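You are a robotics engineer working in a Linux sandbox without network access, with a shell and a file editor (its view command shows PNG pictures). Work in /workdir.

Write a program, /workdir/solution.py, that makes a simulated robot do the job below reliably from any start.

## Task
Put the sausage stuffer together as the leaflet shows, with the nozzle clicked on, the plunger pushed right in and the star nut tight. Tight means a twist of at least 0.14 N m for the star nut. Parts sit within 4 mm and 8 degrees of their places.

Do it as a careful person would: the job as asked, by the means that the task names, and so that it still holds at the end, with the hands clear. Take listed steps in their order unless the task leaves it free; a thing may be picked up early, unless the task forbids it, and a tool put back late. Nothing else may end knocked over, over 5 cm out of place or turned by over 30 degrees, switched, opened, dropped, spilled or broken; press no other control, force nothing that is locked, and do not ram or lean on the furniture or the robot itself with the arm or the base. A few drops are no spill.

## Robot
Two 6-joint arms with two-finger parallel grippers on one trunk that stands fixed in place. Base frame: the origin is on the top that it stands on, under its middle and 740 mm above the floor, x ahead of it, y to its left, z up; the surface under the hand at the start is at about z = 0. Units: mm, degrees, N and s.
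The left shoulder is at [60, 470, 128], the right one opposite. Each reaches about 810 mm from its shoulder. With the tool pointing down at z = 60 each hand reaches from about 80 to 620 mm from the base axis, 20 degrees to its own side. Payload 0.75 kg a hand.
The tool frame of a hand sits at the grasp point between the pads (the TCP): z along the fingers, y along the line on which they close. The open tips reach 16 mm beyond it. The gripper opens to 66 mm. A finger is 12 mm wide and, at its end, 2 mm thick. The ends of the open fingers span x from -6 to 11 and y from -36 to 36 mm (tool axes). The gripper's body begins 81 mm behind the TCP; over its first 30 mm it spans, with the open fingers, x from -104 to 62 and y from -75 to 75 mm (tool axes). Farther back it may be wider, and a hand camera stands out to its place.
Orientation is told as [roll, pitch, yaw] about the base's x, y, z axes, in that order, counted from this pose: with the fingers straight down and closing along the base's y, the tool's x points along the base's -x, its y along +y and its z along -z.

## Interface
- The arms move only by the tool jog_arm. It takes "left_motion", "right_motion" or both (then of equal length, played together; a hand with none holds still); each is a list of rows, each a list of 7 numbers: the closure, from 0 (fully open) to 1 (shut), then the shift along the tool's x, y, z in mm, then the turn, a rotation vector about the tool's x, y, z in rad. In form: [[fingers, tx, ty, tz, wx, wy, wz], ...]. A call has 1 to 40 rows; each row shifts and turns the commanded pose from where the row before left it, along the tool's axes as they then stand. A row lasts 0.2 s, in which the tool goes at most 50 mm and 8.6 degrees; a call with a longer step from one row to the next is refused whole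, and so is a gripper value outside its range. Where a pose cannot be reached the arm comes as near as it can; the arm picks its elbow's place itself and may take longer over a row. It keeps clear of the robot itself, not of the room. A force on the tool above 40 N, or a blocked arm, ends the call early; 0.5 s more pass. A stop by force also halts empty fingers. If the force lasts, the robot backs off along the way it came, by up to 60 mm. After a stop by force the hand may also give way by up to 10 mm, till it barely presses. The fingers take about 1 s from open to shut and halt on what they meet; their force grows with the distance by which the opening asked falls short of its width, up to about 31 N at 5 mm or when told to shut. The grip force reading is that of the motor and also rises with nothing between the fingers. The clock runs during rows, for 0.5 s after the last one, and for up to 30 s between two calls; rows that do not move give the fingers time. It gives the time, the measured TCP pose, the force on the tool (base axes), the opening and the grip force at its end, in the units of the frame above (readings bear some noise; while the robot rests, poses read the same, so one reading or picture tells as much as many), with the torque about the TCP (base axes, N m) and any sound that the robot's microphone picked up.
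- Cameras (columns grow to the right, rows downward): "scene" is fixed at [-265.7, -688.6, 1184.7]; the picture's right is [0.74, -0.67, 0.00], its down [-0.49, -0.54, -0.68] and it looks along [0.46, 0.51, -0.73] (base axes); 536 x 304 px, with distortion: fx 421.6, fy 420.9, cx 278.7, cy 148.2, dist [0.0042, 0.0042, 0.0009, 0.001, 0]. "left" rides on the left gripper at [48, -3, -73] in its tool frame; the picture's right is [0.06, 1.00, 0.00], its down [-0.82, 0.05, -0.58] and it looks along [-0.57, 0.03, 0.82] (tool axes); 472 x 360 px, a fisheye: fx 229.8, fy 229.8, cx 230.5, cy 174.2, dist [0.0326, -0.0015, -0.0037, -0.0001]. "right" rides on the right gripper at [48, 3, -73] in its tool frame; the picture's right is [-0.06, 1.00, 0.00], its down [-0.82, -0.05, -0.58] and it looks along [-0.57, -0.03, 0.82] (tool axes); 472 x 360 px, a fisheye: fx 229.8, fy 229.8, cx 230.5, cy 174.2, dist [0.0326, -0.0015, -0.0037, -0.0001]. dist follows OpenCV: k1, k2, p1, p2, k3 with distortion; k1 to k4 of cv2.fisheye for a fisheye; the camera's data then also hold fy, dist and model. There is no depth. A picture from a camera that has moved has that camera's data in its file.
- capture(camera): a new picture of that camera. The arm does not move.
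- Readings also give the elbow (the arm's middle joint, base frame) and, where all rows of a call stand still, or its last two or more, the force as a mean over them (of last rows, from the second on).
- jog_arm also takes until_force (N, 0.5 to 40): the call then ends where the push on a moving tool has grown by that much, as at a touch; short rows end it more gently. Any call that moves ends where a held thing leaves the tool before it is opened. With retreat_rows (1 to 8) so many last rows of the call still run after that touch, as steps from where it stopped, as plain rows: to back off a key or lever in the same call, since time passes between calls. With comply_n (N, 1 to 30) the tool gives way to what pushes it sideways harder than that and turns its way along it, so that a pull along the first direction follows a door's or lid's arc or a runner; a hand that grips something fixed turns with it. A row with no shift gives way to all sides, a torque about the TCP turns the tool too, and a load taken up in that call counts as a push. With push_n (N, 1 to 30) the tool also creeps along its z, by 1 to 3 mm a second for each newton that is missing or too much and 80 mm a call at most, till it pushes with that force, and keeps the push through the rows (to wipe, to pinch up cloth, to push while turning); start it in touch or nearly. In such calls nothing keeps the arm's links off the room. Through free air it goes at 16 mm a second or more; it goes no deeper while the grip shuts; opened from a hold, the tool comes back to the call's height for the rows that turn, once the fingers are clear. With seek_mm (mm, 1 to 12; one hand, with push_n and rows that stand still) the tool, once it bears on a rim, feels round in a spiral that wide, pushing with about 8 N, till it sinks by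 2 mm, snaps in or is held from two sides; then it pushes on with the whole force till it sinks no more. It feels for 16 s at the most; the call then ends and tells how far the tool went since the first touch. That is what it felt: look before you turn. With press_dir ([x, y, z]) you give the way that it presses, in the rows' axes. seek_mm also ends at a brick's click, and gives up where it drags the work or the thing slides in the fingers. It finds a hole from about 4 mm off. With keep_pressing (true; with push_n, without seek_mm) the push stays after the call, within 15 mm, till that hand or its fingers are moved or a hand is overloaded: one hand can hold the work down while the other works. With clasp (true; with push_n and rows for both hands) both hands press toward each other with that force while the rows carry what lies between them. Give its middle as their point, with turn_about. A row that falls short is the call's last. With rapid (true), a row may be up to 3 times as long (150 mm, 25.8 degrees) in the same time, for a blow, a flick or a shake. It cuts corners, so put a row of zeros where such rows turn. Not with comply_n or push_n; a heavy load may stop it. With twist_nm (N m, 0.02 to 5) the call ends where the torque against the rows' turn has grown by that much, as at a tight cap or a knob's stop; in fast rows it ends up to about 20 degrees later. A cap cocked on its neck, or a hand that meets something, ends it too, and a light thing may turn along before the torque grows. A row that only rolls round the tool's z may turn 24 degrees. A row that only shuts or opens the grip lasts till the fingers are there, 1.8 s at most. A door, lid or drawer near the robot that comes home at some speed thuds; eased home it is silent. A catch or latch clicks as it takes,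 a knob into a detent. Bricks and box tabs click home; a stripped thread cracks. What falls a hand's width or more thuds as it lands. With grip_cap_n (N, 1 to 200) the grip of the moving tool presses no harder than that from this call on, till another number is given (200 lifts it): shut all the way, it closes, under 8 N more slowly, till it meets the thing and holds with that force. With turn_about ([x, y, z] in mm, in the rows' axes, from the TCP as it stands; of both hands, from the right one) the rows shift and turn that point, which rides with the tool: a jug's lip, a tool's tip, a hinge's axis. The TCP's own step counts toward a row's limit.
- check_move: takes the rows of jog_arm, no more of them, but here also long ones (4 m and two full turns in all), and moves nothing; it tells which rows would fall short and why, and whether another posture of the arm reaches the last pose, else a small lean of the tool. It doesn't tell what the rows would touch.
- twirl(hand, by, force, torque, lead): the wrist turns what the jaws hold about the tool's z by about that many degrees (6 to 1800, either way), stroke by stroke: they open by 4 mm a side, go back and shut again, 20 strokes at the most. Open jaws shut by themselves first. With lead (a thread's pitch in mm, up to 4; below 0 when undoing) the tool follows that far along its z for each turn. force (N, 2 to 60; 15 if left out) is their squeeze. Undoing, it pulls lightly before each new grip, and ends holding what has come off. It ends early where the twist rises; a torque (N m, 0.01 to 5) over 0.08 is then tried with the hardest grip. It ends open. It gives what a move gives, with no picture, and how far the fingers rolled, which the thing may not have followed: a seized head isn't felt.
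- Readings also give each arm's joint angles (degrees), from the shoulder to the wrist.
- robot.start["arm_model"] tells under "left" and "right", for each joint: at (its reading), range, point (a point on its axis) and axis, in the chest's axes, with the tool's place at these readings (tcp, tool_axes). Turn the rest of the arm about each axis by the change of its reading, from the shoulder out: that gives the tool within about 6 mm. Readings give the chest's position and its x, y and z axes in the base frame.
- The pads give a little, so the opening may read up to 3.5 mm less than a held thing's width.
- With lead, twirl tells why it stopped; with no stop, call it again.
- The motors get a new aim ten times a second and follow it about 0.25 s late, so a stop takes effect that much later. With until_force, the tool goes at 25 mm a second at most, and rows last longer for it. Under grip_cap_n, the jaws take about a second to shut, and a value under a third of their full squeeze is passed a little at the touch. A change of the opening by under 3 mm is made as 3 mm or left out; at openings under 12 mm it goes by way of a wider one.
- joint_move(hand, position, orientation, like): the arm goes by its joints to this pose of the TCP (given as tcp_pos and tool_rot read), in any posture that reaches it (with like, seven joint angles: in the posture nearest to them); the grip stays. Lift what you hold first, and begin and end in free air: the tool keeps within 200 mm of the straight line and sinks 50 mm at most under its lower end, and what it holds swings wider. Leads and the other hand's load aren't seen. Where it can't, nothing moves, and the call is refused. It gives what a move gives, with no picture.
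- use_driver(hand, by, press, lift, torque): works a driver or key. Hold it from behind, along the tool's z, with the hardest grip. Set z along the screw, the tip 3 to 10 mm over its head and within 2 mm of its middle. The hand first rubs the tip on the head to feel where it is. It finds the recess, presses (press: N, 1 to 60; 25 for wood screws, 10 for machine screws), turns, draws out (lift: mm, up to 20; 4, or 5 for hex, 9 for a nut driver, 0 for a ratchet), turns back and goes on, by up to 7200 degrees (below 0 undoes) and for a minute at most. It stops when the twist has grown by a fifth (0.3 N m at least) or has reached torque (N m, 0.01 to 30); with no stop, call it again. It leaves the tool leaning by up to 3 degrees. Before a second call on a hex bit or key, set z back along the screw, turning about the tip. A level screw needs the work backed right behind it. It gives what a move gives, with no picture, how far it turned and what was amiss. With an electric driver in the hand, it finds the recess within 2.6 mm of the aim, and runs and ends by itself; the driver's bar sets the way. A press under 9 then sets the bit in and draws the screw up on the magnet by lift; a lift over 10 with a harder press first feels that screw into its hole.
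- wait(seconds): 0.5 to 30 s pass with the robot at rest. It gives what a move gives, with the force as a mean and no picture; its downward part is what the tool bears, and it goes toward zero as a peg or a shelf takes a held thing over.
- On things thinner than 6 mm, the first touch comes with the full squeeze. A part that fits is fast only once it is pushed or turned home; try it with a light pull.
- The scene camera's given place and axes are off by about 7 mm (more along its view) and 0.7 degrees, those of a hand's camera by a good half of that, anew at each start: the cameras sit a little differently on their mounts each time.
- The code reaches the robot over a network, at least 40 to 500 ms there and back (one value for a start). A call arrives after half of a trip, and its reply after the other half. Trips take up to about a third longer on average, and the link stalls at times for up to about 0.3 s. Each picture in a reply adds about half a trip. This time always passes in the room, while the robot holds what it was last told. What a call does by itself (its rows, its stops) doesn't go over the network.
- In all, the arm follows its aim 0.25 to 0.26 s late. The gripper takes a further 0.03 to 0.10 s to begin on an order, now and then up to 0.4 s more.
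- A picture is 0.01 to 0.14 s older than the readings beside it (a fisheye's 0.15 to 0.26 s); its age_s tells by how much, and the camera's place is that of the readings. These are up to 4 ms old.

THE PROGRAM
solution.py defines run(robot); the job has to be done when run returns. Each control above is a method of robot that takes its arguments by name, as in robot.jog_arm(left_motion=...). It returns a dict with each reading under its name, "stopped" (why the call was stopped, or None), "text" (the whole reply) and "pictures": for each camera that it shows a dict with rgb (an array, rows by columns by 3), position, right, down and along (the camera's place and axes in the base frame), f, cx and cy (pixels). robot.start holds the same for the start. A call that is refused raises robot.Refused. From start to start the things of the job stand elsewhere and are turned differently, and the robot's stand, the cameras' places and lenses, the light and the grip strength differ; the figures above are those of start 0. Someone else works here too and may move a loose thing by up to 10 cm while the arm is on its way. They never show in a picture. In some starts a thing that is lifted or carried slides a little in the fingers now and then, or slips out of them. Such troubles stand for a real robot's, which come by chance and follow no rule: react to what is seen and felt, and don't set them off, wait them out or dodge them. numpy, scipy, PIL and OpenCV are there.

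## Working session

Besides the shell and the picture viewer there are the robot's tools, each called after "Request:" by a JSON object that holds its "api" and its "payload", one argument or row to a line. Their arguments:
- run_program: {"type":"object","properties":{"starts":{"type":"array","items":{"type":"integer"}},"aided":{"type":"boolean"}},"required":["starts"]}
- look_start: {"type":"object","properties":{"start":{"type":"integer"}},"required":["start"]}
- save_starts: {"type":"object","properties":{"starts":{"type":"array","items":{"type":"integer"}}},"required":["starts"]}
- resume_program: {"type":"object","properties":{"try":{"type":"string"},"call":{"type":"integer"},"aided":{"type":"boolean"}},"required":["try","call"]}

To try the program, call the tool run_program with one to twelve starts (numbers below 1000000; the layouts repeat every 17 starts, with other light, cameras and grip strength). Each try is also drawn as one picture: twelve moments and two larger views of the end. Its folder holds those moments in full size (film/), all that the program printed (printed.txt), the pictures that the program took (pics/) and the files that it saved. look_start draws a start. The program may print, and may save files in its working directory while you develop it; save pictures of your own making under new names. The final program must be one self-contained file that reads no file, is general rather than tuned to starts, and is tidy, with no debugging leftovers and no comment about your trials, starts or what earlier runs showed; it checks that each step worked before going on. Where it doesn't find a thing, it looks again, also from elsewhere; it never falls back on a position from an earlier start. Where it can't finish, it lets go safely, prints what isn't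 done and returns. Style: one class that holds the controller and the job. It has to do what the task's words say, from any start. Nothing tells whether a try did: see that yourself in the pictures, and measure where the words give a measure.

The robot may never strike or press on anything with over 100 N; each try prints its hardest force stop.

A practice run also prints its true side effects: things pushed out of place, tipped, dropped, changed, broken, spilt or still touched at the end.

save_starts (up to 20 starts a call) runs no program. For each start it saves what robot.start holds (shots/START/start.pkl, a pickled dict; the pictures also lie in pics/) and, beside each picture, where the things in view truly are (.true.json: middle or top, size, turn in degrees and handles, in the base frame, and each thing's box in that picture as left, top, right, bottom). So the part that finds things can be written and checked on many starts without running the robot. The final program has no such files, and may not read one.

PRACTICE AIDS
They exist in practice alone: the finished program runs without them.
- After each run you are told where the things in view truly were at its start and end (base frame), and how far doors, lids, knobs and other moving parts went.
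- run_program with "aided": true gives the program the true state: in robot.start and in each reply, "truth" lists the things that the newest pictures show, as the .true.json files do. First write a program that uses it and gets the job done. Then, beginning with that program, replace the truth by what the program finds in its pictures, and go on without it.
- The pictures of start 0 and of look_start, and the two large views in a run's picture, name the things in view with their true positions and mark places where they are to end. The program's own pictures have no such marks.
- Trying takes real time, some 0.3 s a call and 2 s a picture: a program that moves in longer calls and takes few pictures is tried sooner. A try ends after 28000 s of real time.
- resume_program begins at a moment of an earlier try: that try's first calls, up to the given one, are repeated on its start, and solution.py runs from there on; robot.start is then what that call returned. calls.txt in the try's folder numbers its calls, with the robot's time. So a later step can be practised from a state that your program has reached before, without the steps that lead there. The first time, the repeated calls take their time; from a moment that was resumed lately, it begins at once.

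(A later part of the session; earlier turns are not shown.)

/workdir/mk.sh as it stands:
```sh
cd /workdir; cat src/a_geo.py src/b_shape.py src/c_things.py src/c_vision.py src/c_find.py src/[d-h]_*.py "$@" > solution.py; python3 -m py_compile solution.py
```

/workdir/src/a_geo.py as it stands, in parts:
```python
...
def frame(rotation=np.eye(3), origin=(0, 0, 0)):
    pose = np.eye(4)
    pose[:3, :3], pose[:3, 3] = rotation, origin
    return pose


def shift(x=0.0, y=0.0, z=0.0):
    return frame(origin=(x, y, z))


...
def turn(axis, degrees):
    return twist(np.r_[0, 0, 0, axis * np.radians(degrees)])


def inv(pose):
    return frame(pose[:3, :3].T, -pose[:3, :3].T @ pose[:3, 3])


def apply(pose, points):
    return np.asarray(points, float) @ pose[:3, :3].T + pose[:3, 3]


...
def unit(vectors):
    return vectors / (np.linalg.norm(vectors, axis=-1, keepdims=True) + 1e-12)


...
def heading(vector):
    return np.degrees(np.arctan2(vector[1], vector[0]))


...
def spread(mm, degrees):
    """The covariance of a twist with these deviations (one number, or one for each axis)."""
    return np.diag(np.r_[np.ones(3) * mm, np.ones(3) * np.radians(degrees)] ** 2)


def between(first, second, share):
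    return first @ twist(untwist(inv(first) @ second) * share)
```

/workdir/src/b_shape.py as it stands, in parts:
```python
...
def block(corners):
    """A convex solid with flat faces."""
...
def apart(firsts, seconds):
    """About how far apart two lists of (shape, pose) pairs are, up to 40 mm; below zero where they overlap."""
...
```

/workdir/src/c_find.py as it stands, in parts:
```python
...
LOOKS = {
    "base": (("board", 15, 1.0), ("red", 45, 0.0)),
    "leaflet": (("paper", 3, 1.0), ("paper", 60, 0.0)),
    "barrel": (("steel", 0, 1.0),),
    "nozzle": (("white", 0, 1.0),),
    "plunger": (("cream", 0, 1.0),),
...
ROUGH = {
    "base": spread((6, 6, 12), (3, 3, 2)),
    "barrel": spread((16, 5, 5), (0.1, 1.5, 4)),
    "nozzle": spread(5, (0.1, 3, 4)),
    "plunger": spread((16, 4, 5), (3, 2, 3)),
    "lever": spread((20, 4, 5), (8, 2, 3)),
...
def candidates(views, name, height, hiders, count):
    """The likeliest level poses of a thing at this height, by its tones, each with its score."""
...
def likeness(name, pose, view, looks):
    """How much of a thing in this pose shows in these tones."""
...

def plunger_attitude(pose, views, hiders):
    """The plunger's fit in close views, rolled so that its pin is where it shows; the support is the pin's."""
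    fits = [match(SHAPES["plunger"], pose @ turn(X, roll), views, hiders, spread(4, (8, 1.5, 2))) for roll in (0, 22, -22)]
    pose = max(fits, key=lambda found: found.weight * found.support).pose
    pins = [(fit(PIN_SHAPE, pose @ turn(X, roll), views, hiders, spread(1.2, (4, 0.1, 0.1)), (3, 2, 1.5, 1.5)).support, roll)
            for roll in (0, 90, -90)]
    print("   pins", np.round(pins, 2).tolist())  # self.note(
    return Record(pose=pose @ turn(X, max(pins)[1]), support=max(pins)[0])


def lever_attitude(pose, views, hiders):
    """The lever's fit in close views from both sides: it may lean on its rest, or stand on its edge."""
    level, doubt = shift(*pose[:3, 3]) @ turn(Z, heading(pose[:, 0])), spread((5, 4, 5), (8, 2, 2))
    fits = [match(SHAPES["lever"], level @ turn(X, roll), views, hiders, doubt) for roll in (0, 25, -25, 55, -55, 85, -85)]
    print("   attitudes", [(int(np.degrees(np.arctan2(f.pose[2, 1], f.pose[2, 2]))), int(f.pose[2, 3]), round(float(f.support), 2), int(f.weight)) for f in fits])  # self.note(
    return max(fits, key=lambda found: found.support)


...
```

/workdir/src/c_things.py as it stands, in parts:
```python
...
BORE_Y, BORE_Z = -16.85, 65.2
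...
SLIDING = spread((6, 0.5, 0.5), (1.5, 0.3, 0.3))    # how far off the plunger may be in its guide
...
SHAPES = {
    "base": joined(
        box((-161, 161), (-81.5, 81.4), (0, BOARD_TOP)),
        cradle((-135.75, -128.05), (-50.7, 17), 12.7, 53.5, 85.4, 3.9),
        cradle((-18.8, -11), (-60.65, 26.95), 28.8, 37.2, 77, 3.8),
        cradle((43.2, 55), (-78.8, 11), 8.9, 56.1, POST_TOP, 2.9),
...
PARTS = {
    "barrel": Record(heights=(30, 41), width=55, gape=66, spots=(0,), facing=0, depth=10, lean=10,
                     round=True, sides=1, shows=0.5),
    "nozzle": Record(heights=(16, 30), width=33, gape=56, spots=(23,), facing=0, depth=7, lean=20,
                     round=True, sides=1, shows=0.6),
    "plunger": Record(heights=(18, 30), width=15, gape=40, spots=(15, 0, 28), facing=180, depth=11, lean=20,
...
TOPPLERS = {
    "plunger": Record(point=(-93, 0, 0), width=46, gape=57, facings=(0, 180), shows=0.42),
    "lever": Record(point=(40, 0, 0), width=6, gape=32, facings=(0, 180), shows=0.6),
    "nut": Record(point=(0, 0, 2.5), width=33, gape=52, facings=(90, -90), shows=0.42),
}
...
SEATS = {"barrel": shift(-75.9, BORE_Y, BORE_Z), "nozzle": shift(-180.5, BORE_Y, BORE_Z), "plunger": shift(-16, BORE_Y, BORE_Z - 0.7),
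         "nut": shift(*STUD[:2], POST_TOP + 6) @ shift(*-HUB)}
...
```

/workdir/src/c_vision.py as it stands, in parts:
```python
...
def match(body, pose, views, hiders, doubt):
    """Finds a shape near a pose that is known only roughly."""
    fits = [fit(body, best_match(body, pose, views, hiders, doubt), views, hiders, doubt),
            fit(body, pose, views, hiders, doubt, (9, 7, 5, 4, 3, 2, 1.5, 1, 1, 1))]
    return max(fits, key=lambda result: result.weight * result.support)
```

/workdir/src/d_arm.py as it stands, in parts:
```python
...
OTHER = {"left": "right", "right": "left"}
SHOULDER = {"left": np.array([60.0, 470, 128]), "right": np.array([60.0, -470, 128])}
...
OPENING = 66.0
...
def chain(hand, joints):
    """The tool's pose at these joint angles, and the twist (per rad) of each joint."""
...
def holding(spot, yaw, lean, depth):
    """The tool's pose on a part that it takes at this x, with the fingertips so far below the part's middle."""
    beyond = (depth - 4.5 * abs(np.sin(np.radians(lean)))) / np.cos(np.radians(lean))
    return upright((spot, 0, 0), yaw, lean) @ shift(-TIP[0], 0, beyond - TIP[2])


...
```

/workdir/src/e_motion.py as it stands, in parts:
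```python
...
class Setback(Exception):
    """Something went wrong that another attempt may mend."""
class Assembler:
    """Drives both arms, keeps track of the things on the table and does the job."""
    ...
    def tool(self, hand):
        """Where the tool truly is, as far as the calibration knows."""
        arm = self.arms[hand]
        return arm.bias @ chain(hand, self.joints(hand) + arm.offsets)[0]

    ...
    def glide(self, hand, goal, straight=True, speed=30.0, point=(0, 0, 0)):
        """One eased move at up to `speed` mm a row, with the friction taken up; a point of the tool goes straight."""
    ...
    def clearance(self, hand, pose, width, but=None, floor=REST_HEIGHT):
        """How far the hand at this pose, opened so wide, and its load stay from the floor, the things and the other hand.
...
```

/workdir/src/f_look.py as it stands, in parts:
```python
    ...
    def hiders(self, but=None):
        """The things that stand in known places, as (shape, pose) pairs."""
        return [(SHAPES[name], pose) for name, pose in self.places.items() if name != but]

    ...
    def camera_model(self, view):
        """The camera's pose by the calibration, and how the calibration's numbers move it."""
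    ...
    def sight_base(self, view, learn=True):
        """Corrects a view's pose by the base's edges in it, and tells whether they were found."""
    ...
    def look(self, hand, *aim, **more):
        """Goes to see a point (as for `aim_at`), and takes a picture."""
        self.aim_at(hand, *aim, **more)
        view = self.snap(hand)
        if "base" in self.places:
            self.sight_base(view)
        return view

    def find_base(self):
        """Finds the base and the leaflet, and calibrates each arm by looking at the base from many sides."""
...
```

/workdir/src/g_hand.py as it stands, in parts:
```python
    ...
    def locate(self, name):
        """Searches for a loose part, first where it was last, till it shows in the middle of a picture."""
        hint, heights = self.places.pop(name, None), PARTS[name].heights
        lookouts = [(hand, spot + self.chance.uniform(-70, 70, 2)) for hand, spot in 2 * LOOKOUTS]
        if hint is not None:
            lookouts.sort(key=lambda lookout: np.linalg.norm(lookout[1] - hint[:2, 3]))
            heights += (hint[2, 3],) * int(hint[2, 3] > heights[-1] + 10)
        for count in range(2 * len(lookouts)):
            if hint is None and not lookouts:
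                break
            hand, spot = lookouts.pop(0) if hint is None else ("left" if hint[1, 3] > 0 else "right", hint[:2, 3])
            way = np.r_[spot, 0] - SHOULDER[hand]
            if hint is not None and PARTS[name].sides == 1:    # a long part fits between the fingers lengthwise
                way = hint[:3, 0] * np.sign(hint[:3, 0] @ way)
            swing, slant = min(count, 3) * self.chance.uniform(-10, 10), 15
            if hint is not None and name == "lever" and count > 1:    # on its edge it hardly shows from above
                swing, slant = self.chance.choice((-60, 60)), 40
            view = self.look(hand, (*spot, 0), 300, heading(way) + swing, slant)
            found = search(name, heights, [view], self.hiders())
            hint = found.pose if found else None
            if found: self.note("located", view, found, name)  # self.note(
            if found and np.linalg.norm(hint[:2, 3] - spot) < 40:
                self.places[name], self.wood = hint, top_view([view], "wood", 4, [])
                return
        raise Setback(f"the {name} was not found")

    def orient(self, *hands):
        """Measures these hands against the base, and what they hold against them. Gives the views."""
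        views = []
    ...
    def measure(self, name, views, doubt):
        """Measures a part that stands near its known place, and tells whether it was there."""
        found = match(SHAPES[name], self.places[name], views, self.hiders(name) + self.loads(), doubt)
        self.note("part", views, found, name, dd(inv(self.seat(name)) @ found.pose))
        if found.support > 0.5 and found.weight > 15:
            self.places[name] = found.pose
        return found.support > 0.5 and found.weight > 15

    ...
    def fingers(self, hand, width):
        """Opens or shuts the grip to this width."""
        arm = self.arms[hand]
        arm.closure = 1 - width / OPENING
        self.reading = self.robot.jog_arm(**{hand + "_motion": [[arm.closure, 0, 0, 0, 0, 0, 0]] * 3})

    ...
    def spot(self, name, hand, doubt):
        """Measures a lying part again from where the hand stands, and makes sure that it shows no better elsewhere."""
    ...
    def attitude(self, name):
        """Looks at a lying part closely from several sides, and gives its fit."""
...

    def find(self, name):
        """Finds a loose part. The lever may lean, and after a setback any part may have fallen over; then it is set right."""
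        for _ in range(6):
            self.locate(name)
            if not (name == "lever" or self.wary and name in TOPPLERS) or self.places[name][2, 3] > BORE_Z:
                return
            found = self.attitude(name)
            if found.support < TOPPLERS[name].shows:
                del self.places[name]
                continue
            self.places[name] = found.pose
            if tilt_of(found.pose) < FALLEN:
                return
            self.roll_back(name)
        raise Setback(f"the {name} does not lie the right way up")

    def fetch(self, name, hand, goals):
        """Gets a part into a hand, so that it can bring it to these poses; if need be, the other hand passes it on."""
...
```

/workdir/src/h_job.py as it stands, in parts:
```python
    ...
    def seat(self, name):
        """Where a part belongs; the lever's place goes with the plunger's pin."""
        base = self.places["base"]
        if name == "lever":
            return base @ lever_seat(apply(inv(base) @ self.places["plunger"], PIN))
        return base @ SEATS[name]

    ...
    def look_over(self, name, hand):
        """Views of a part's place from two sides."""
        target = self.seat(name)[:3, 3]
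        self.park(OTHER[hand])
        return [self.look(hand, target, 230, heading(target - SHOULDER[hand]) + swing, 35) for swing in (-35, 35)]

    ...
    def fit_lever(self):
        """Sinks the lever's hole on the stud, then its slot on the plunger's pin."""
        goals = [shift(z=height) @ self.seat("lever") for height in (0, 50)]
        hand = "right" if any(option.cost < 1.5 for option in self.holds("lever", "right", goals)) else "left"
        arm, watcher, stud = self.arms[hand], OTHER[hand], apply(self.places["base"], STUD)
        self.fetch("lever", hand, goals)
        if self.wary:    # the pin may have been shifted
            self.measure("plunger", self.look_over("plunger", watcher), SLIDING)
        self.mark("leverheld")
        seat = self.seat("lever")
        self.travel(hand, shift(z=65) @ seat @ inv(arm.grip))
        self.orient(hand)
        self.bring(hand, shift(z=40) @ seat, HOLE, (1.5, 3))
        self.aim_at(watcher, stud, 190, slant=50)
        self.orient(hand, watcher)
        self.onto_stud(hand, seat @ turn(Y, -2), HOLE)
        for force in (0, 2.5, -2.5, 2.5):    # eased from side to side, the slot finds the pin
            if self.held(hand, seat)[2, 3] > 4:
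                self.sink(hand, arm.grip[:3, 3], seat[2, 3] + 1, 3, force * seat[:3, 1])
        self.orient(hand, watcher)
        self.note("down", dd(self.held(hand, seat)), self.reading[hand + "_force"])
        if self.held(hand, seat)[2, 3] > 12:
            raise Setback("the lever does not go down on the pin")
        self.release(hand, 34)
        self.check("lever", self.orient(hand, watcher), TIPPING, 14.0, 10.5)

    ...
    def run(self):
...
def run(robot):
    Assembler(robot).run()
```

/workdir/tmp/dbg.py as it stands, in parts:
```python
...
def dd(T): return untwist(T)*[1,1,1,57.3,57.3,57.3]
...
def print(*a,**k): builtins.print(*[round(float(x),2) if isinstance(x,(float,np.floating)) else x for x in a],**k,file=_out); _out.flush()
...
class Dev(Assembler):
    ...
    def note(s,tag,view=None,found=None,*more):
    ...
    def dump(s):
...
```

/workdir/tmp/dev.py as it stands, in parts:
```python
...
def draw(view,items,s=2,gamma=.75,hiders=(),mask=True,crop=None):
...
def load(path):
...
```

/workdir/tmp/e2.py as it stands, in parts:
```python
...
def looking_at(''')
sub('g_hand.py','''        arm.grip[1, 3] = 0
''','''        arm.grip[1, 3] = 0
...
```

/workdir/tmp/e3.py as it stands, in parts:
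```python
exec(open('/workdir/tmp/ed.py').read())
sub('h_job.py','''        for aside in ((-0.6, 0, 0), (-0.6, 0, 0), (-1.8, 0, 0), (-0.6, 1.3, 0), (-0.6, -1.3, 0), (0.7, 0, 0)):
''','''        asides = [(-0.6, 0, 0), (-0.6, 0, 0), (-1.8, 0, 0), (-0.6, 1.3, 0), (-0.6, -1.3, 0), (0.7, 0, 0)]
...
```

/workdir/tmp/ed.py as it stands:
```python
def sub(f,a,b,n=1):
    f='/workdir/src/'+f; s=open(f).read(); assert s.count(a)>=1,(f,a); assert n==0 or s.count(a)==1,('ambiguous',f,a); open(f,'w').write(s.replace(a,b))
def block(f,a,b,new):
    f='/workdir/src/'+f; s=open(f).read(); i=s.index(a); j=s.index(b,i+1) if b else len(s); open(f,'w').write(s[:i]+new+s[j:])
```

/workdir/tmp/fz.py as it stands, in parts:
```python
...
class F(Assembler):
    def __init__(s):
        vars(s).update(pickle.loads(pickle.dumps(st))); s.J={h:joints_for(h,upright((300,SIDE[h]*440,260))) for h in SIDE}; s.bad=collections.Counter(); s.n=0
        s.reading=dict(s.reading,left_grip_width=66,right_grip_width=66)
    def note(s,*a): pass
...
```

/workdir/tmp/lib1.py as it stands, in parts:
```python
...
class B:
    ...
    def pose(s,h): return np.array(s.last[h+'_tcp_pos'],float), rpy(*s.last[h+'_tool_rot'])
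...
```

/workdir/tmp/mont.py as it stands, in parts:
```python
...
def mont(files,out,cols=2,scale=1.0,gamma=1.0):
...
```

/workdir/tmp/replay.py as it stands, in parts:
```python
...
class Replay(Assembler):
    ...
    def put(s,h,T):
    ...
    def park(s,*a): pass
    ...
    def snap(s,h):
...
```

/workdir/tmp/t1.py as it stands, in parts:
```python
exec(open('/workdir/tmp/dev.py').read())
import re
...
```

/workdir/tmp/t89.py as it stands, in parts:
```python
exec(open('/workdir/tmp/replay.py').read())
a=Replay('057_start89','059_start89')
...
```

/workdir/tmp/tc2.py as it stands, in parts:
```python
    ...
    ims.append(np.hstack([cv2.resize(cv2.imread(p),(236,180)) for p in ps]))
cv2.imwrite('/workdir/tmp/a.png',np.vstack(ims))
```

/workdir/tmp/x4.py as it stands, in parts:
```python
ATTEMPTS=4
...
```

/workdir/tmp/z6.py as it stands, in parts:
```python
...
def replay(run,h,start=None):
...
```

```bash
cd /workdir; cat > tmp/t2.py <<'E'
exec(open('/workdir/tmp/replay.py').read())
r=Replay('065_start97','066_start97'); r.note=lambda *a: None
allp=list(r.pics)
r.find_base()
caps=[int(l.split()[0]) for l in open('runs/065_start97/calls.txt') if 'capture' in l]
for n in ('barrel','nozzle','plunger'): r.places[n]=r.places['base']@SEATS[n]
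views={}
for c,p in zip(caps,allp):
    if c==429 or 440<=c<760:
        r.pics=[p]; h=p.split('_')[-1][:-4]
        r.width[h]=23.5 if c==429 else 65.9
        v=r.snap(h); r.sight_base(v,learn=False); v.call=c; views[c]=v
        if c==429: tool=r.tool(h)
        v.colour=v.light=v.edge_maps=v.tones=None
pickle.dump(dict(views=list(views.values()),places=r.places,arms=r.arms,tool=tool),open('tmp/r97.pkl','wb'))
print(len(views),list(views)); print(dd(tool), tool[:3,3], r.places['base'][:3,3])
E
timeout 570 python3 tmp/t2.py
cat > tmp/t3.py <<'E'
exec(open('/workdir/tmp/replay.py').read())
d=load('tmp/r97.pkl')
r=Replay('065_start97','066_start97'); r.places=d['places']; r.arms=d['arms']
v=d['views'][0]; arm=r.arms['left']
r.put('left',chain('left',v.joints)[0]); r.cur['left_grip_width']=23.5
arm.load='lever'; arm.grip=inv(holding(5,180,20,4.3)); arm.bias=np.eye(4)
v.slack=np.zeros((6,6)); v.pose=r.camera_model(v)[0]
f=match(SHAPES['lever'],r.tool('left')@arm.grip,[v],[],spread(8,6)); print(f.support,f.pose[:3,3],dd(inv(r.tool('left')@arm.grip)@f.pose)); arm.grip=inv(r.tool('left'))@f.pose
def drive(hand,aims):
    print('move',len(aims))
    for k,a in enumerate(aims):
        T=chain(hand,a+arm.offsets)[0]; L=T@arm.grip
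        if k%2 or k==len(aims)-1: print(k+1,T[:3,3],'lever',L[:3,3],'yaw %.0f pitch %.0f'%(heading(L[:,0]),np.degrees(np.arcsin(L[2,0]))),'clear %.0f'%r.clearance(hand,T,23.5),'lever-things %.0f'%apart([(SHAPES['lever'],L)],r.hiders()))
    r.put(hand,chain(hand,aims[-1])[0]); r.cur['left_grip_width']=23.5
r.drive=drive
Assembler.park(r,'left')
E
python3 tmp/t3.py
```

```text
95 [429, 440, 443, 446, 449, 453, 456, 459, 462, 466, 469, 472, 475, 478, 482, 485, 489, 492, 495, 498, 501, 504, 507, 510, 513, 523, 526, 530, 533, 536, 539, 542, 546, 549, 553, 556, 559, 563, 566, 569, 573, 576, 579, 582, 585, 588, 591, 594, 597, 600, 603, 607, 611, 614, 618, 622, 625, 635, 638, 641, 644, 647, 651, 654, 659, 662, 665, 668, 671, 674, 677, 681, 684, 687, 690, 693, 697, 700, 704, 707, 710, 713, 716, 719, 725, 728, 731, 735, 738, 742, 745, 749, 752, 756, 759]
[310.79 -23.03  74.25 133.38 118.03  -4.3 ] [310.79 -23.03  74.25] [431.97 146.8    2.42]
0.5023303041914073 [307.23 -39.63  47.66] [-18.13   1.3   -6.98  -1.27   0.48  -1.53]Traceback (most recent call last):
  File "/workdir/tmp/t3.py", line 16, in <module>
    Assembler.park(r,'left')
    ~~~~~~~~~~~~~~^^^^^^^^^^
  File "cls", line 178, in park
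  File "cls", line 170, in cross
  File "<string>", line 27, in note
AttributeError: 'Replay' object has no attribute 'name'
```

```bash
cd /workdir; sed -i "s/^r.drive=drive/r.drive=drive; r.name=''/" tmp/t3.py; sed -i "s/arm.grip=inv(holding(5,180,20,4.3))/arm.grip=inv(holding(15,180,15,4.3))/" tmp/t3.py; python3 tmp/t3.py
```

```text
0.8831260819706951 [308.36 -43.55  60.31] [-8.63 -0.19  3.89 -0.8  10.21  0.25]
 route left
move 5
2 [311.2  -23.82 103.77] lever [308.89 -44.49  90.04] yaw 83 pitch 1 clear 17 lever-things 17
4 [311.02 -23.46 129.89] lever [308.58 -43.9  115.84] yaw 83 pitch 2 clear 39 lever-things 39
5 [311.03 -23.49 136.17] lever [308.59 -43.93 122.11] yaw 83 pitch 2 clear 40 lever-things 40
move 40
2 [313.96 -19.45 141.7 ] lever [311.85 -39.98 127.72] yaw 84 pitch 2 clear 40 lever-things 40
4 [320.72 -11.36 146.77] lever [319.24 -31.92 132.76] yaw 86 pitch 2 clear 40 lever-things 40
6 [331.38   2.87 154.87] lever [330.95 -17.68 140.76] yaw 89 pitch 2 clear 40 lever-things 40
8 [344.57  22.19 165.6 ] lever [345.54   1.69 151.45] yaw 93 pitch 2 clear 40 lever-things 40
10 [359.04  47.17 178.33] lever [361.76  26.87 164.11] yaw 98 pitch 2 clear 40 lever-things 40
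12 [373.2   77.49 192.3 ] lever [377.92  57.62 178.01] yaw 103 pitch 2 clear 40 lever-things 40
14 [385.43 112.5  206.7 ] lever [392.34  93.33 192.33] yaw 110 pitch 3 clear 40 lever-things 40
16 [394.28 151.08 220.71] lever [403.45 132.96 206.26] yaw 117 pitch 3 clear 40 lever-things 40
18 [398.69 191.77 233.56] lever [410.08 175.03 219.02] yaw 124 pitch 3 clear 40 lever-things 40
20 [398.12 232.89 244.63] lever [411.59 217.84 230.  ] yaw 132 pitch 3 clear 40 lever-things 40
22 [392.67 272.69 253.47] lever [407.97 259.61 238.76] yaw 140 pitch 4 clear 40 lever-things 40
24 [382.97 309.64 259.89] lever [399.79 298.68 245.11] yaw 147 pitch 4 clear 40 lever-things 40
26 [370.13 342.54 263.93] lever [388.13 333.77 249.08] yaw 154 pitch 4 clear 40 lever-things 40
28 [355.5  370.66 265.86] lever [374.34 364.02 250.95] yaw 160 pitch 4 clear 40 lever-things 40
30 [340.5  393.7  266.11] lever [359.89 389.02 251.15] yaw 166 pitch 4 clear 40 lever-things 40
32 [326.43 411.73 265.22] lever [346.13 408.78 250.23] yaw 171 pitch 4 clear 40 lever-things 40
34 [314.41 425.1  263.77] lever [334.25 423.54 248.76] yaw 175 pitch 5 clear 40 lever-things 40
36 [305.26 434.21 262.3 ] lever [325.14 433.68 247.27] yaw 178 pitch 5 clear 40 lever-things 40
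38 [299.56 439.5  261.24] lever [319.43 439.59 246.19] yaw 180 pitch 5 clear 40 lever-things 40
40 [297.62 441.22 260.85] lever [317.49 441.53 245.8 ] yaw -180 pitch 5 clear 40 lever-things 40
```

```bash
cd /workdir; python3 - <<'E'
exec(open('/workdir/tmp/ed.py').read())
sub('h_job.py','''        self.fetch("lever", hand, goals)
        if self.wary:    # the pin may have been shifted
            self.measure("plunger", self.look_over("plunger", watcher), SLIDING)
''','''        if self.wary and not self.arms[watcher].load:    # the pin may have been shifted
            self.measure("plunger", self.look_over("plunger", watcher), SLIDING)
        self.fetch("lever", hand, goals)
''')
sub('h_job.py','''        self.park(OTHER[hand])
        return [self.look(hand, target, 230''','''        return [self.look(hand, target, 230''')
E
cat src/a_geo.py | sed -n 28,79p; cat > tmp/drops.py <<'E'
def script(a):
    """whole job; named parts are let fall once on their way over the base"""
    bring,done=Assembler.orient,set()
    def o2(s,*hands):
        hand=hands[0]; arm=a.arms[hand]; name=arm.load
        base=a.places['base']
        if name in INJ and name not in done:
            P=apply(inv(base),(a.tool(hand)@arm.grip)[:3,3])
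            if abs(P[1])<130 and P[2]>85 and np.linalg.norm((a.tool(hand)@arm.grip)[:2,3]-a.seat(name)[:2,3])<150:
                done.add(name)
                rng=np.random.default_rng(int(abs(base[0,3]*1000))%1000+SEED)
                here=a.tool(hand); back=unit((arm.source[:3,3]-here[:3,3])*(1,1,0))*rng.uniform(15,70)
                a.glide(hand,shift(*back)@shift(z=rng.uniform(0,20))@between(here,frame(arm.source[:3,:3],here[:3,3]),rng.uniform(.1,.4)),speed=15)
                a.fingers(hand,OPENING); print('Setback INJECT drop',name,(a.tool(hand)@arm.grip)[:3,3],[t['name'] for t in ()])
                arm.closure=1.0; a.fingers(hand,0)
                raise Setback('the held thing left the tool')
        return bring(s,*hands)
    type(a).orient=o2
    for k in SKIP: setattr(type(a),k,lambda s: None)
    a.run()
E
```

```text
def twist(step):
    """The pose given by a shift and a rotation vector (rad)."""
    return frame(cv2.Rodrigues(np.array(step[3:], float))[0], step[:3])


def untwist(pose):
    return np.r_[pose[:3, 3], Rotation.from_matrix(pose[:3, :3]).as_rotvec()]


def turn(axis, degrees):
    return twist(np.r_[0, 0, 0, axis * np.radians(degrees)])


def inv(pose):
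    return frame(pose[:3, :3].T, -pose[:3, :3].T @ pose[:3, 3])


def apply(pose, points):
    return np.asarray(points, float) @ pose[:3, :3].T + pose[:3, 3]


def adjoint(pose):
    """Carries a small twist from the pose's own axes into those of its parent."""
    rotation = pose[:3, :3]
    return np.block([[rotation, np.cross(pose[:3, 3], rotation.T).T], [0 * rotation, rotation]])


def unit(vectors):
    return vectors / (np.linalg.norm(vectors, axis=-1, keepdims=True) + 1e-12)


def angle(first, second):
    return np.degrees(np.arccos(np.clip(unit(first) @ unit(second), -1, 1)))


def heading(vector):
    return np.degrees(np.arctan2(vector[1], vector[0]))


def tilt_of(pose):
    return angle(pose[:3, 2], Z)


def spread(mm, degrees):
    """The covariance of a twist with these deviations (one number, or one for each axis)."""
    return np.diag(np.r_[np.ones(3) * mm, np.ones(3) * np.radians(degrees)] ** 2)


def between(first, second, share):
    return first @ twist(untwist(inv(first) @ second) * share)
```

```bash
cd /workdir; cat > tmp/t4.py <<'E'
exec(open('/workdir/tmp/dev.py').read())
d=load('tmp/r97.pkl'); V={v.call:v for v in d['views']}
hiders=[(SHAPES[n],T) for n,T in d['places'].items()]
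ims=[]
for c in (440,443,446,449,453,456,459,462,466,469,472,475,478,482,485,489,492,495,498,501):
    v=V[c]; im=draw(v,[],1,mask=False); cv2.putText(im,'%d %s'%(c,v.hand),(5,18),0,.6,(0,255,255),2); ims.append(cv2.resize(im,None,fx=.6,fy=.6,interpolation=cv2.INTER_AREA))
mont(ims,'tmp/a.png',5)
E
python3 tmp/t4.py
```

```text
(no output)
```

View /workdir/tmp/a.png

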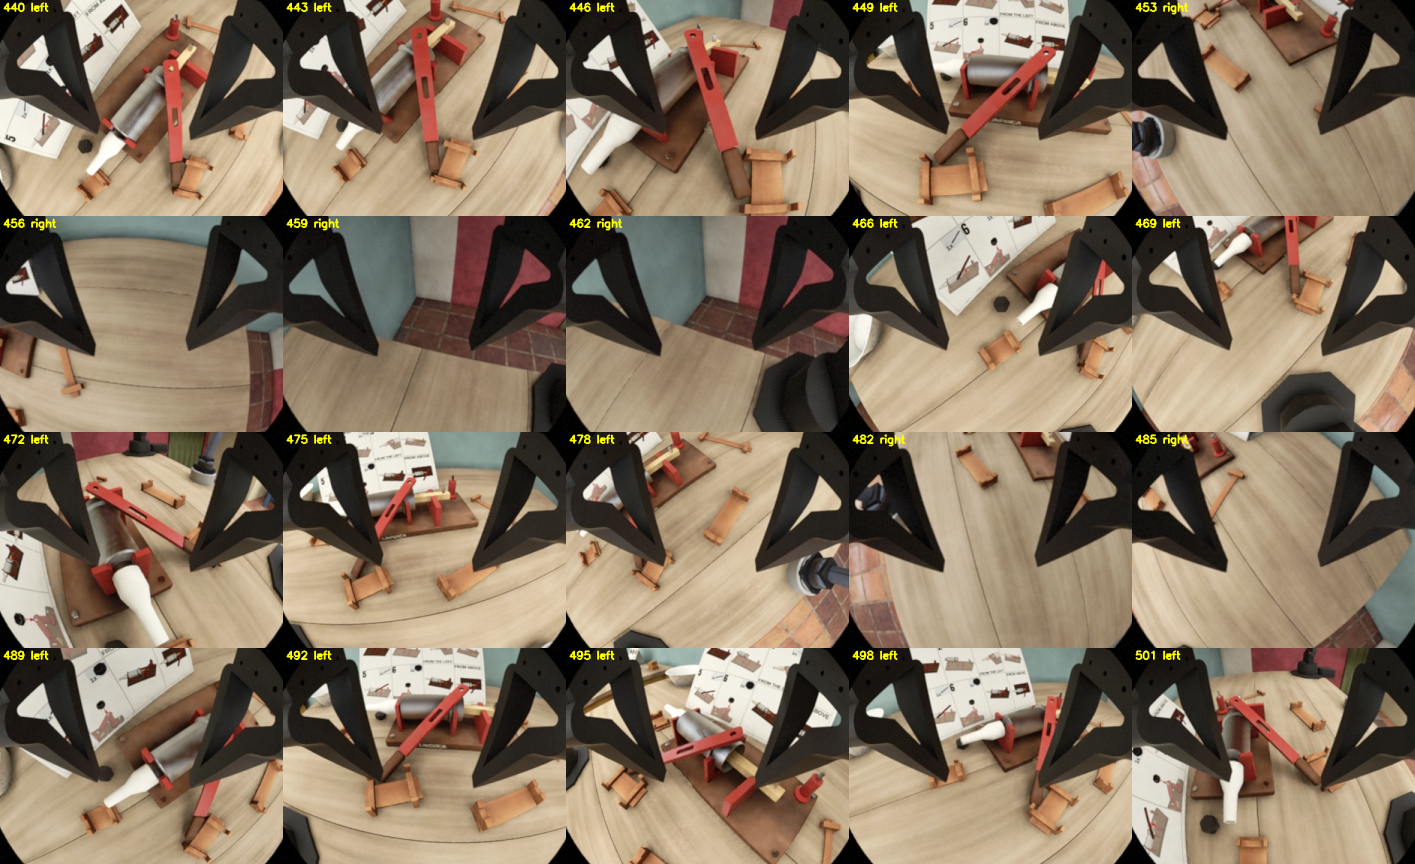

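```bash
cd /workdir; cat > tmp/t5.py <<'E'
exec(open('/workdir/tmp/dev.py').read())
d=load('tmp/r97.pkl'); V={v.call:v for v in d['views']}
hiders=[(SHAPES[n],T) for n,T in d['places'].items()]
def search_aloft(name,views,hiders):
    body,fits=SHAPES[name],[]
    doubt=ROUGH[name]+spread((0,0,8),(0,7,0))
    for height in (30,50,70,90):
        for pose,score in candidates(views[:1],name,height,hiders,2):
            for pitch in (-30,-15,0,15,30):
                f=match(body,pose@turn(Y,pitch),views,hiders,doubt)
                f.likeness=np.mean([likeness(name,f.pose,v,LOOKS[name]) for v in views]); f.src=(height,pitch,round(float(score),2))
                fits.append(f)
    return sorted(fits,key=lambda f:-f.weight*f.support*f.likeness)
ims=[]
for cs in ((443,449,472),(440,492,495),(440,475,501)):
    t=time.time(); views=[V[c] for c in cs]; fits=search_aloft('lever',views,hiders); print(cs,len(fits),'%.0fs'%(time.time()-t))
    for f in fits[:5]: print('  s%.2f w%d l%.2f'%(f.support,f.weight,f.likeness),f.pose[:3,3],'ypr %.0f %.0f %.0f'%(heading(f.pose[:,0]),np.degrees(np.arcsin(f.pose[2,0])),np.degrees(np.arcsin(f.pose[2,1]))),f.src)
E
python3 tmp/t5.py
```

```text
(443, 449, 472) 40 14s
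  s0.83 w517 l0.88 [341.57 218.75  62.95] ypr 136 -27 -0 (30, 30, 0.6)
  s0.83 w516 l0.88 [341.57 218.75  62.96] ypr 136 -27 -0 (90, 15, 0.58)
  s0.59 w356 l0.84 [363.51 197.77  78.39] ypr 136 -26 -0 (70, 30, 0.61)
  s0.59 w356 l0.84 [363.41 197.85  78.34] ypr 136 -26 -0 (70, 15, 0.61)
  s0.59 w324 l0.88 [383.64 178.5   92.46] ypr 136 -27 -0 (90, 30, 0.58)
(440, 492, 495) 40 19s
  s0.81 w436 l0.91 [341.52 218.74  62.38] ypr 136 -27 -0 (30, 30, 0.57)
  s0.81 w435 l0.91 [341.5  218.74  62.41] ypr 136 -27 -0 (70, 30, 0.56)
  s0.81 w435 l0.91 [341.51 218.75  62.39] ypr 136 -27 -0 (70, 15, 0.56)
  s0.81 w435 l0.91 [341.52 218.75  62.39] ypr 136 -27 -0 (30, 15, 0.57)
  s0.60 w309 l0.90 [340.97 219.02  62.24] ypr -44 27 1 (50, 0, 0.59)
(440, 475, 501) 40 20s
  s0.77 w400 l0.86 [341.69 218.59  62.69] ypr 136 -27 0 (30, 15, 0.57)
  s0.77 w400 l0.86 [341.7  218.6   62.72] ypr 136 -27 0 (70, 15, 0.56)
  s0.77 w400 l0.86 [341.7  218.61  62.72] ypr 136 -27 0 (30, 30, 0.57)
  s0.77 w399 l0.86 [341.72 218.64  62.73] ypr 136 -27 -0 (70, 30, 0.56)
  s0.58 w293 l0.85 [341.28 219.09  62.46] ypr -43 27 -2 (70, 0, 0.58)
```

```bash
cd /workdir; python3 - <<'E'
exec(open('/workdir/tmp/ed.py').read())
sub('c_find.py','''def plunger_attitude(pose, views, hiders):''','''def search_aloft(name, views, hiders):
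    """The best fit in several views of a thing that may lie on another or lean against it, or None."""
    doubt = ROUGH[name] + spread((0, 0, 8), (0, 7, 0))
    poses = [pose for height in (30, 50, 70, 90) for pose, _ in candidates(views[:1], name, height, hiders, 2)]
    fits = [match(SHAPES[name], pose @ turn(Y, pitch), views, hiders, doubt) for pose in poses for pitch in (-30, -15, 0, 15, 30)]
    print("   aloft", [(f.pose[:3, 3].round().tolist(), round(float(f.support), 2), int(f.weight), round(float(np.mean([likeness(name, f.pose, view, LOOKS[name]) for view in views])), 2)) for f in sorted(fits, key=lambda f: -f.weight * f.support)[:5]])  # self.note(
    fits = [found for found in fits
            if found.support > 0.62 and np.mean([likeness(name, found.pose, view, LOOKS[name]) for view in views]) > 0.3]
    return max(fits, key=lambda found: found.weight * found.support, default=None)


def plunger_attitude(pose, views, hiders):''')
sub('c_find.py','''    level, doubt = shift(*pose[:3, 3]) @ turn(Z, heading(pose[:, 0])), spread((5, 4, 5), (8, 2, 2))
''','''    level, doubt = pose @ turn(X, -heading(pose[2, :0:-1])), spread((5, 4, 5), (8, 2, 2))
''')
sub('g_hand.py','''        """Searches for a loose part, first where it was last, till it shows in the middle of a picture."""''',
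'''        """Searches the table for a part, first where it was last, till it shows in the middle of a picture."""''')
sub('g_hand.py','''                return
        raise Setback(f"the {name} was not found")

''','''                return

    def locate_aloft(self, name, spot):
        """Searches about a spot from three sides, and tells whether the part lies raised on something there."""
        hand, target = "left" if spot[1] > 0 else "right", np.r_[spot[:2], 40]
        views = [self.look(hand, target, 270, heading(target - SHOULDER[hand]) + swing, slant)
                 for swing, slant in ((0, 10), (-50, 40), (50, 40))]
        found = search_aloft(name, views, self.hiders(name))
        if found: self.note("aloft", views, found, name)  # self.note(
        if found:
            self.places[name] = found.pose
        return bool(found) and found.pose[2, 3] > PARTS[name].heights[-1] + 8

''')
block('g_hand.py','    def find(self, name):','            found = self.attitude(name)','''    def find(self, name):
        """Finds a loose part. The lever may lean, and a dropped part may lie on others, or the wrong way up; then it is set right."""
        for count in range(6):
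            last = self.places.get(name, self.places["base"])
            self.locate(name)
            last = self.places.get(name, last)
            doubtful = name not in self.places or count > 1 or self.wary and apart([(SHAPES[name], last)], self.hiders(name)) < 20
            aloft = doubtful and self.locate_aloft(name, last[:3, 3])
            if name not in self.places:
                raise Setback(f"the {name} was not found")
            if not (name == "lever" or self.wary and name in TOPPLERS) or name != "plunger" and (aloft or last[2, 3] > BORE_Z):
                return
''')
E
python3 - <<'E'
exec(open('/workdir/tmp/dev.py').read())
P=turn(Z,40)@turn(Y,20)@turn(X,33); L=P@turn(X,-heading(P[2,:0:-1])); print(L[2,1],L[:3,0]-P[:3,0],L[2,2])
E
cat src/b_shape.py | grep -n "def apart" -A14
cat > tmp/xd.py <<'E'
INJ={'barrel','nozzle','plunger','lever'}; SKIP=('clear_nut','start_nut','tighten_nut'); SEED=0; ATTEMPTS=4
E
sh mk.sh tmp/dbg.py tmp/drops.py tmp/xd.py
```

```text
-0.7880925439686418 [0. 0. 0.] 0.511793282195579
81:def apart(firsts, seconds):
82-    """About how far apart two lists of (shape, pose) pairs are, up to 40 mm; below zero where they overlap."""
83-    least = 40.0
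84-    for (body, pose), (other, place) in (*itertools.product(firsts, seconds), *itertools.product(seconds, firsts)):
85-        points, corners = apply(inv(pose) @ place, other.skin), np.concatenate(body.corners)
86-        near = ((points > corners.min(0) - max(least, 0)) & (points < corners.max(0) + max(least, 0))).all(1)
87-        if near.any():
88-            least = min(least, gap(body, points[near]).min())
89-    return least
90-
91-
92-def joined(*bodies, fused=False):
93-    """Several shapes as one. Fused ones show no edge where they touch."""
94-    edges = [b.edges[np.all([gap(o, b.edges[:, 0]) > 0.05 for o in bodies if o is not b], axis=0)] if fused else b.edges
95-             for b in bodies]
```

Request:
{"api": "run_program", "payload": {
  "starts": [51,52,53,54],
  "aided": true
}}

```text
start 51: the program ran to its end; ended at 893 s after 479 calls; force stops 0; side effects: none; picture: runs/067_start51/film.png
truly, at the start (base frame, mm): stuffer barrel middle [273.0, 259.0, 42.0], turned 10.0 degrees; plunger middle [308.0, -132.0, 33.0], turned -83.0 degrees; stuffer lever middle [570.0, -306.0, 8.0], turned -90.0 degrees; sausage nozzle middle [446.0, 379.0, 30.0], turned -141.0 degrees; star nut middle [448.0, 276.0, 11.0], turned 154.0 degrees; barrel rest middle [269.0, 260.0, 15.0], turned -80.0 degrees; plunger rest middle [307.0, -124.0, 14.0], turned -83.0 degrees; nozzle rest middle [444.0, 374.0, 13.0], turned -121.0 degrees; leaflet middle [703.0, 117.0, 133.0], turned -89.0 degrees; lever rest middle [561.0, -272.0, 8.0], turned 180.0 degrees
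truly, at the end (base frame, mm): stuffer barrel middle [420.0, 117.0, 68.0], turned 179.0 degrees; plunger middle [420.0, -79.0, 50.0], turned -89.0 degrees; stuffer lever middle [570.0, -306.0, 8.0], turned -90.0 degrees; sausage nozzle middle [420.0, 224.0, 68.0], turned 0.0 degrees; star nut middle [448.0, 276.0, 11.0], turned 154.0 degrees; barrel rest middle [269.0, 260.0, 15.0], turned -80.0 degrees; lever rest middle [561.0, -272.0, 8.0], turned 180.0 degrees; plunger rest middle [306.0, -125.0, 14.0], turned -83.0 degrees

start 52: the program ran to its end; ended at 1976 s after 1113 calls; force stops 0; side effects: none; picture: runs/067_start52/film.png
truly, at the start (base frame, mm): stuffer barrel middle [238.0, 155.0, 42.0], turned 30.0 degrees; plunger middle [207.0, -64.0, 33.0], turned -109.0 degrees; stuffer lever middle [388.0, -239.0, 8.0], turned -69.0 degrees; sausage nozzle middle [289.0, 354.0, 30.0], turned -108.0 degrees; star nut middle [447.0, 273.0, 11.0], turned 78.0 degrees; nozzle rest middle [289.0, 348.0, 13.0], turned -88.0 degrees; plunger rest middle [210.0, -57.0, 14.0], turned -109.0 degrees; barrel rest middle [234.0, 155.0, 15.0], turned -60.0 degrees; lever rest middle [411.0, -235.0, 8.0], turned -169.0 degrees; leaflet middle [693.0, -14.0, 133.0], turned -89.0 degrees
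truly, at the end (base frame, mm): stuffer barrel middle [420.0, 119.0, 68.0], turned 0.0 degrees; plunger middle [420.0, 58.0, 68.0], turned -90.0 degrees; stuffer lever middle [401.0, -19.0, 78.0], turned 144.0 degrees; sausage nozzle middle [420.0, 225.0, 68.0], turned 180.0 degrees; star nut middle [447.0, 273.0, 11.0], turned 78.0 degrees; nozzle rest middle [289.0, 348.0, 13.0], turned -88.0 degrees; lever rest middle [410.0, -232.0, 8.0], turned -167.0 degrees; barrel rest middle [136.0, 133.0, 15.0], turned -98.0 degrees

start 53: the program ran to its end; ended at 1435 s after 850 calls; force stops 0; side effects: none; picture: runs/067_start53/film.png
truly, at the start (base frame, mm): stuffer barrel middle [192.0, 253.0, 42.0], turned 30.0 degrees; plunger middle [279.0, -96.0, 33.0], turned -53.0 degrees; stuffer lever middle [455.0, -230.0, 8.0], turned -106.0 degrees; sausage nozzle middle [327.0, 401.0, 30.0], turned -75.0 degrees; star nut middle [550.0, 393.0, 11.0], turned -100.0 degrees; plunger rest middle [274.0, -90.0, 14.0], turned -53.0 degrees; nozzle rest middle [330.0, 397.0, 13.0], turned -55.0 degrees; barrel rest middle [188.0, 253.0, 15.0], turned -60.0 degrees; lever rest middle [496.0, -181.0, 8.0], turned -160.0 degrees
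truly, at the end (base frame, mm): stuffer barrel middle [421.0, 219.0, 68.0], turned 0.0 degrees; plunger middle [421.0, 159.0, 68.0], turned -90.0 degrees; stuffer lever middle [401.0, 82.0, 78.0], turned 143.0 degrees; sausage nozzle middle [421.0, 325.0, 68.0], turned 0.0 degrees; star nut middle [550.0, 393.0, 11.0], turned -100.0 degrees; nozzle rest middle [330.0, 399.0, 13.0], turned -53.0 degrees; barrel rest middle [189.0, 253.0, 15.0], turned -59.0 degrees; lever rest middle [497.0, -178.0, 8.0], turned -163.0 degrees; plunger rest middle [275.0, -89.0, 14.0], turned -53.0 degrees

start 54: the program ran to its end; ended at 1621 s after 964 calls; force stops 0; side effects: none; picture: runs/067_start54/film.png
truly, at the start (base frame, mm): stuffer barrel middle [271.0, 120.0, 42.0], turned 2.0 degrees; plunger middle [296.0, -127.0, 33.0], turned -96.0 degrees; stuffer lever middle [434.0, -319.0, 6.0], turned 108.0 degrees; sausage nozzle middle [367.0, 385.0, 30.0], turned -99.0 degrees; star nut middle [489.0, 254.0, 11.0], turned -128.0 degrees; plunger rest middle [297.0, -119.0, 14.0], turned -96.0 degrees; nozzle rest middle [368.0, 380.0, 13.0], turned -79.0 degrees; barrel rest middle [267.0, 121.0, 15.0], turned -88.0 degrees; lever rest middle [546.0, -272.0, 8.0], turned 175.0 degrees; leaflet middle [681.0, 48.0, 133.0], turned -81.0 degrees
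truly, at the end (base frame, mm): stuffer barrel middle [421.0, 119.0, 68.0], turned -1.0 degrees; plunger middle [421.0, 58.0, 68.0], turned -90.0 degrees; stuffer lever middle [401.0, -19.0, 78.0], turned 143.0 degrees; sausage nozzle middle [421.0, 225.0, 68.0], turned 0.0 degrees; star nut middle [489.0, 254.0, 11.0], turned -128.0 degrees; nozzle rest middle [368.0, 380.0, 13.0], turned -79.0 degrees; lever rest middle [546.0, -272.0, 8.0], turned 175.0 degrees; barrel rest middle [268.0, 121.0, 15.0], turned -88.0 degrees; plunger rest middle [296.0, -119.0, 14.0], turned -97.0 degrees
```

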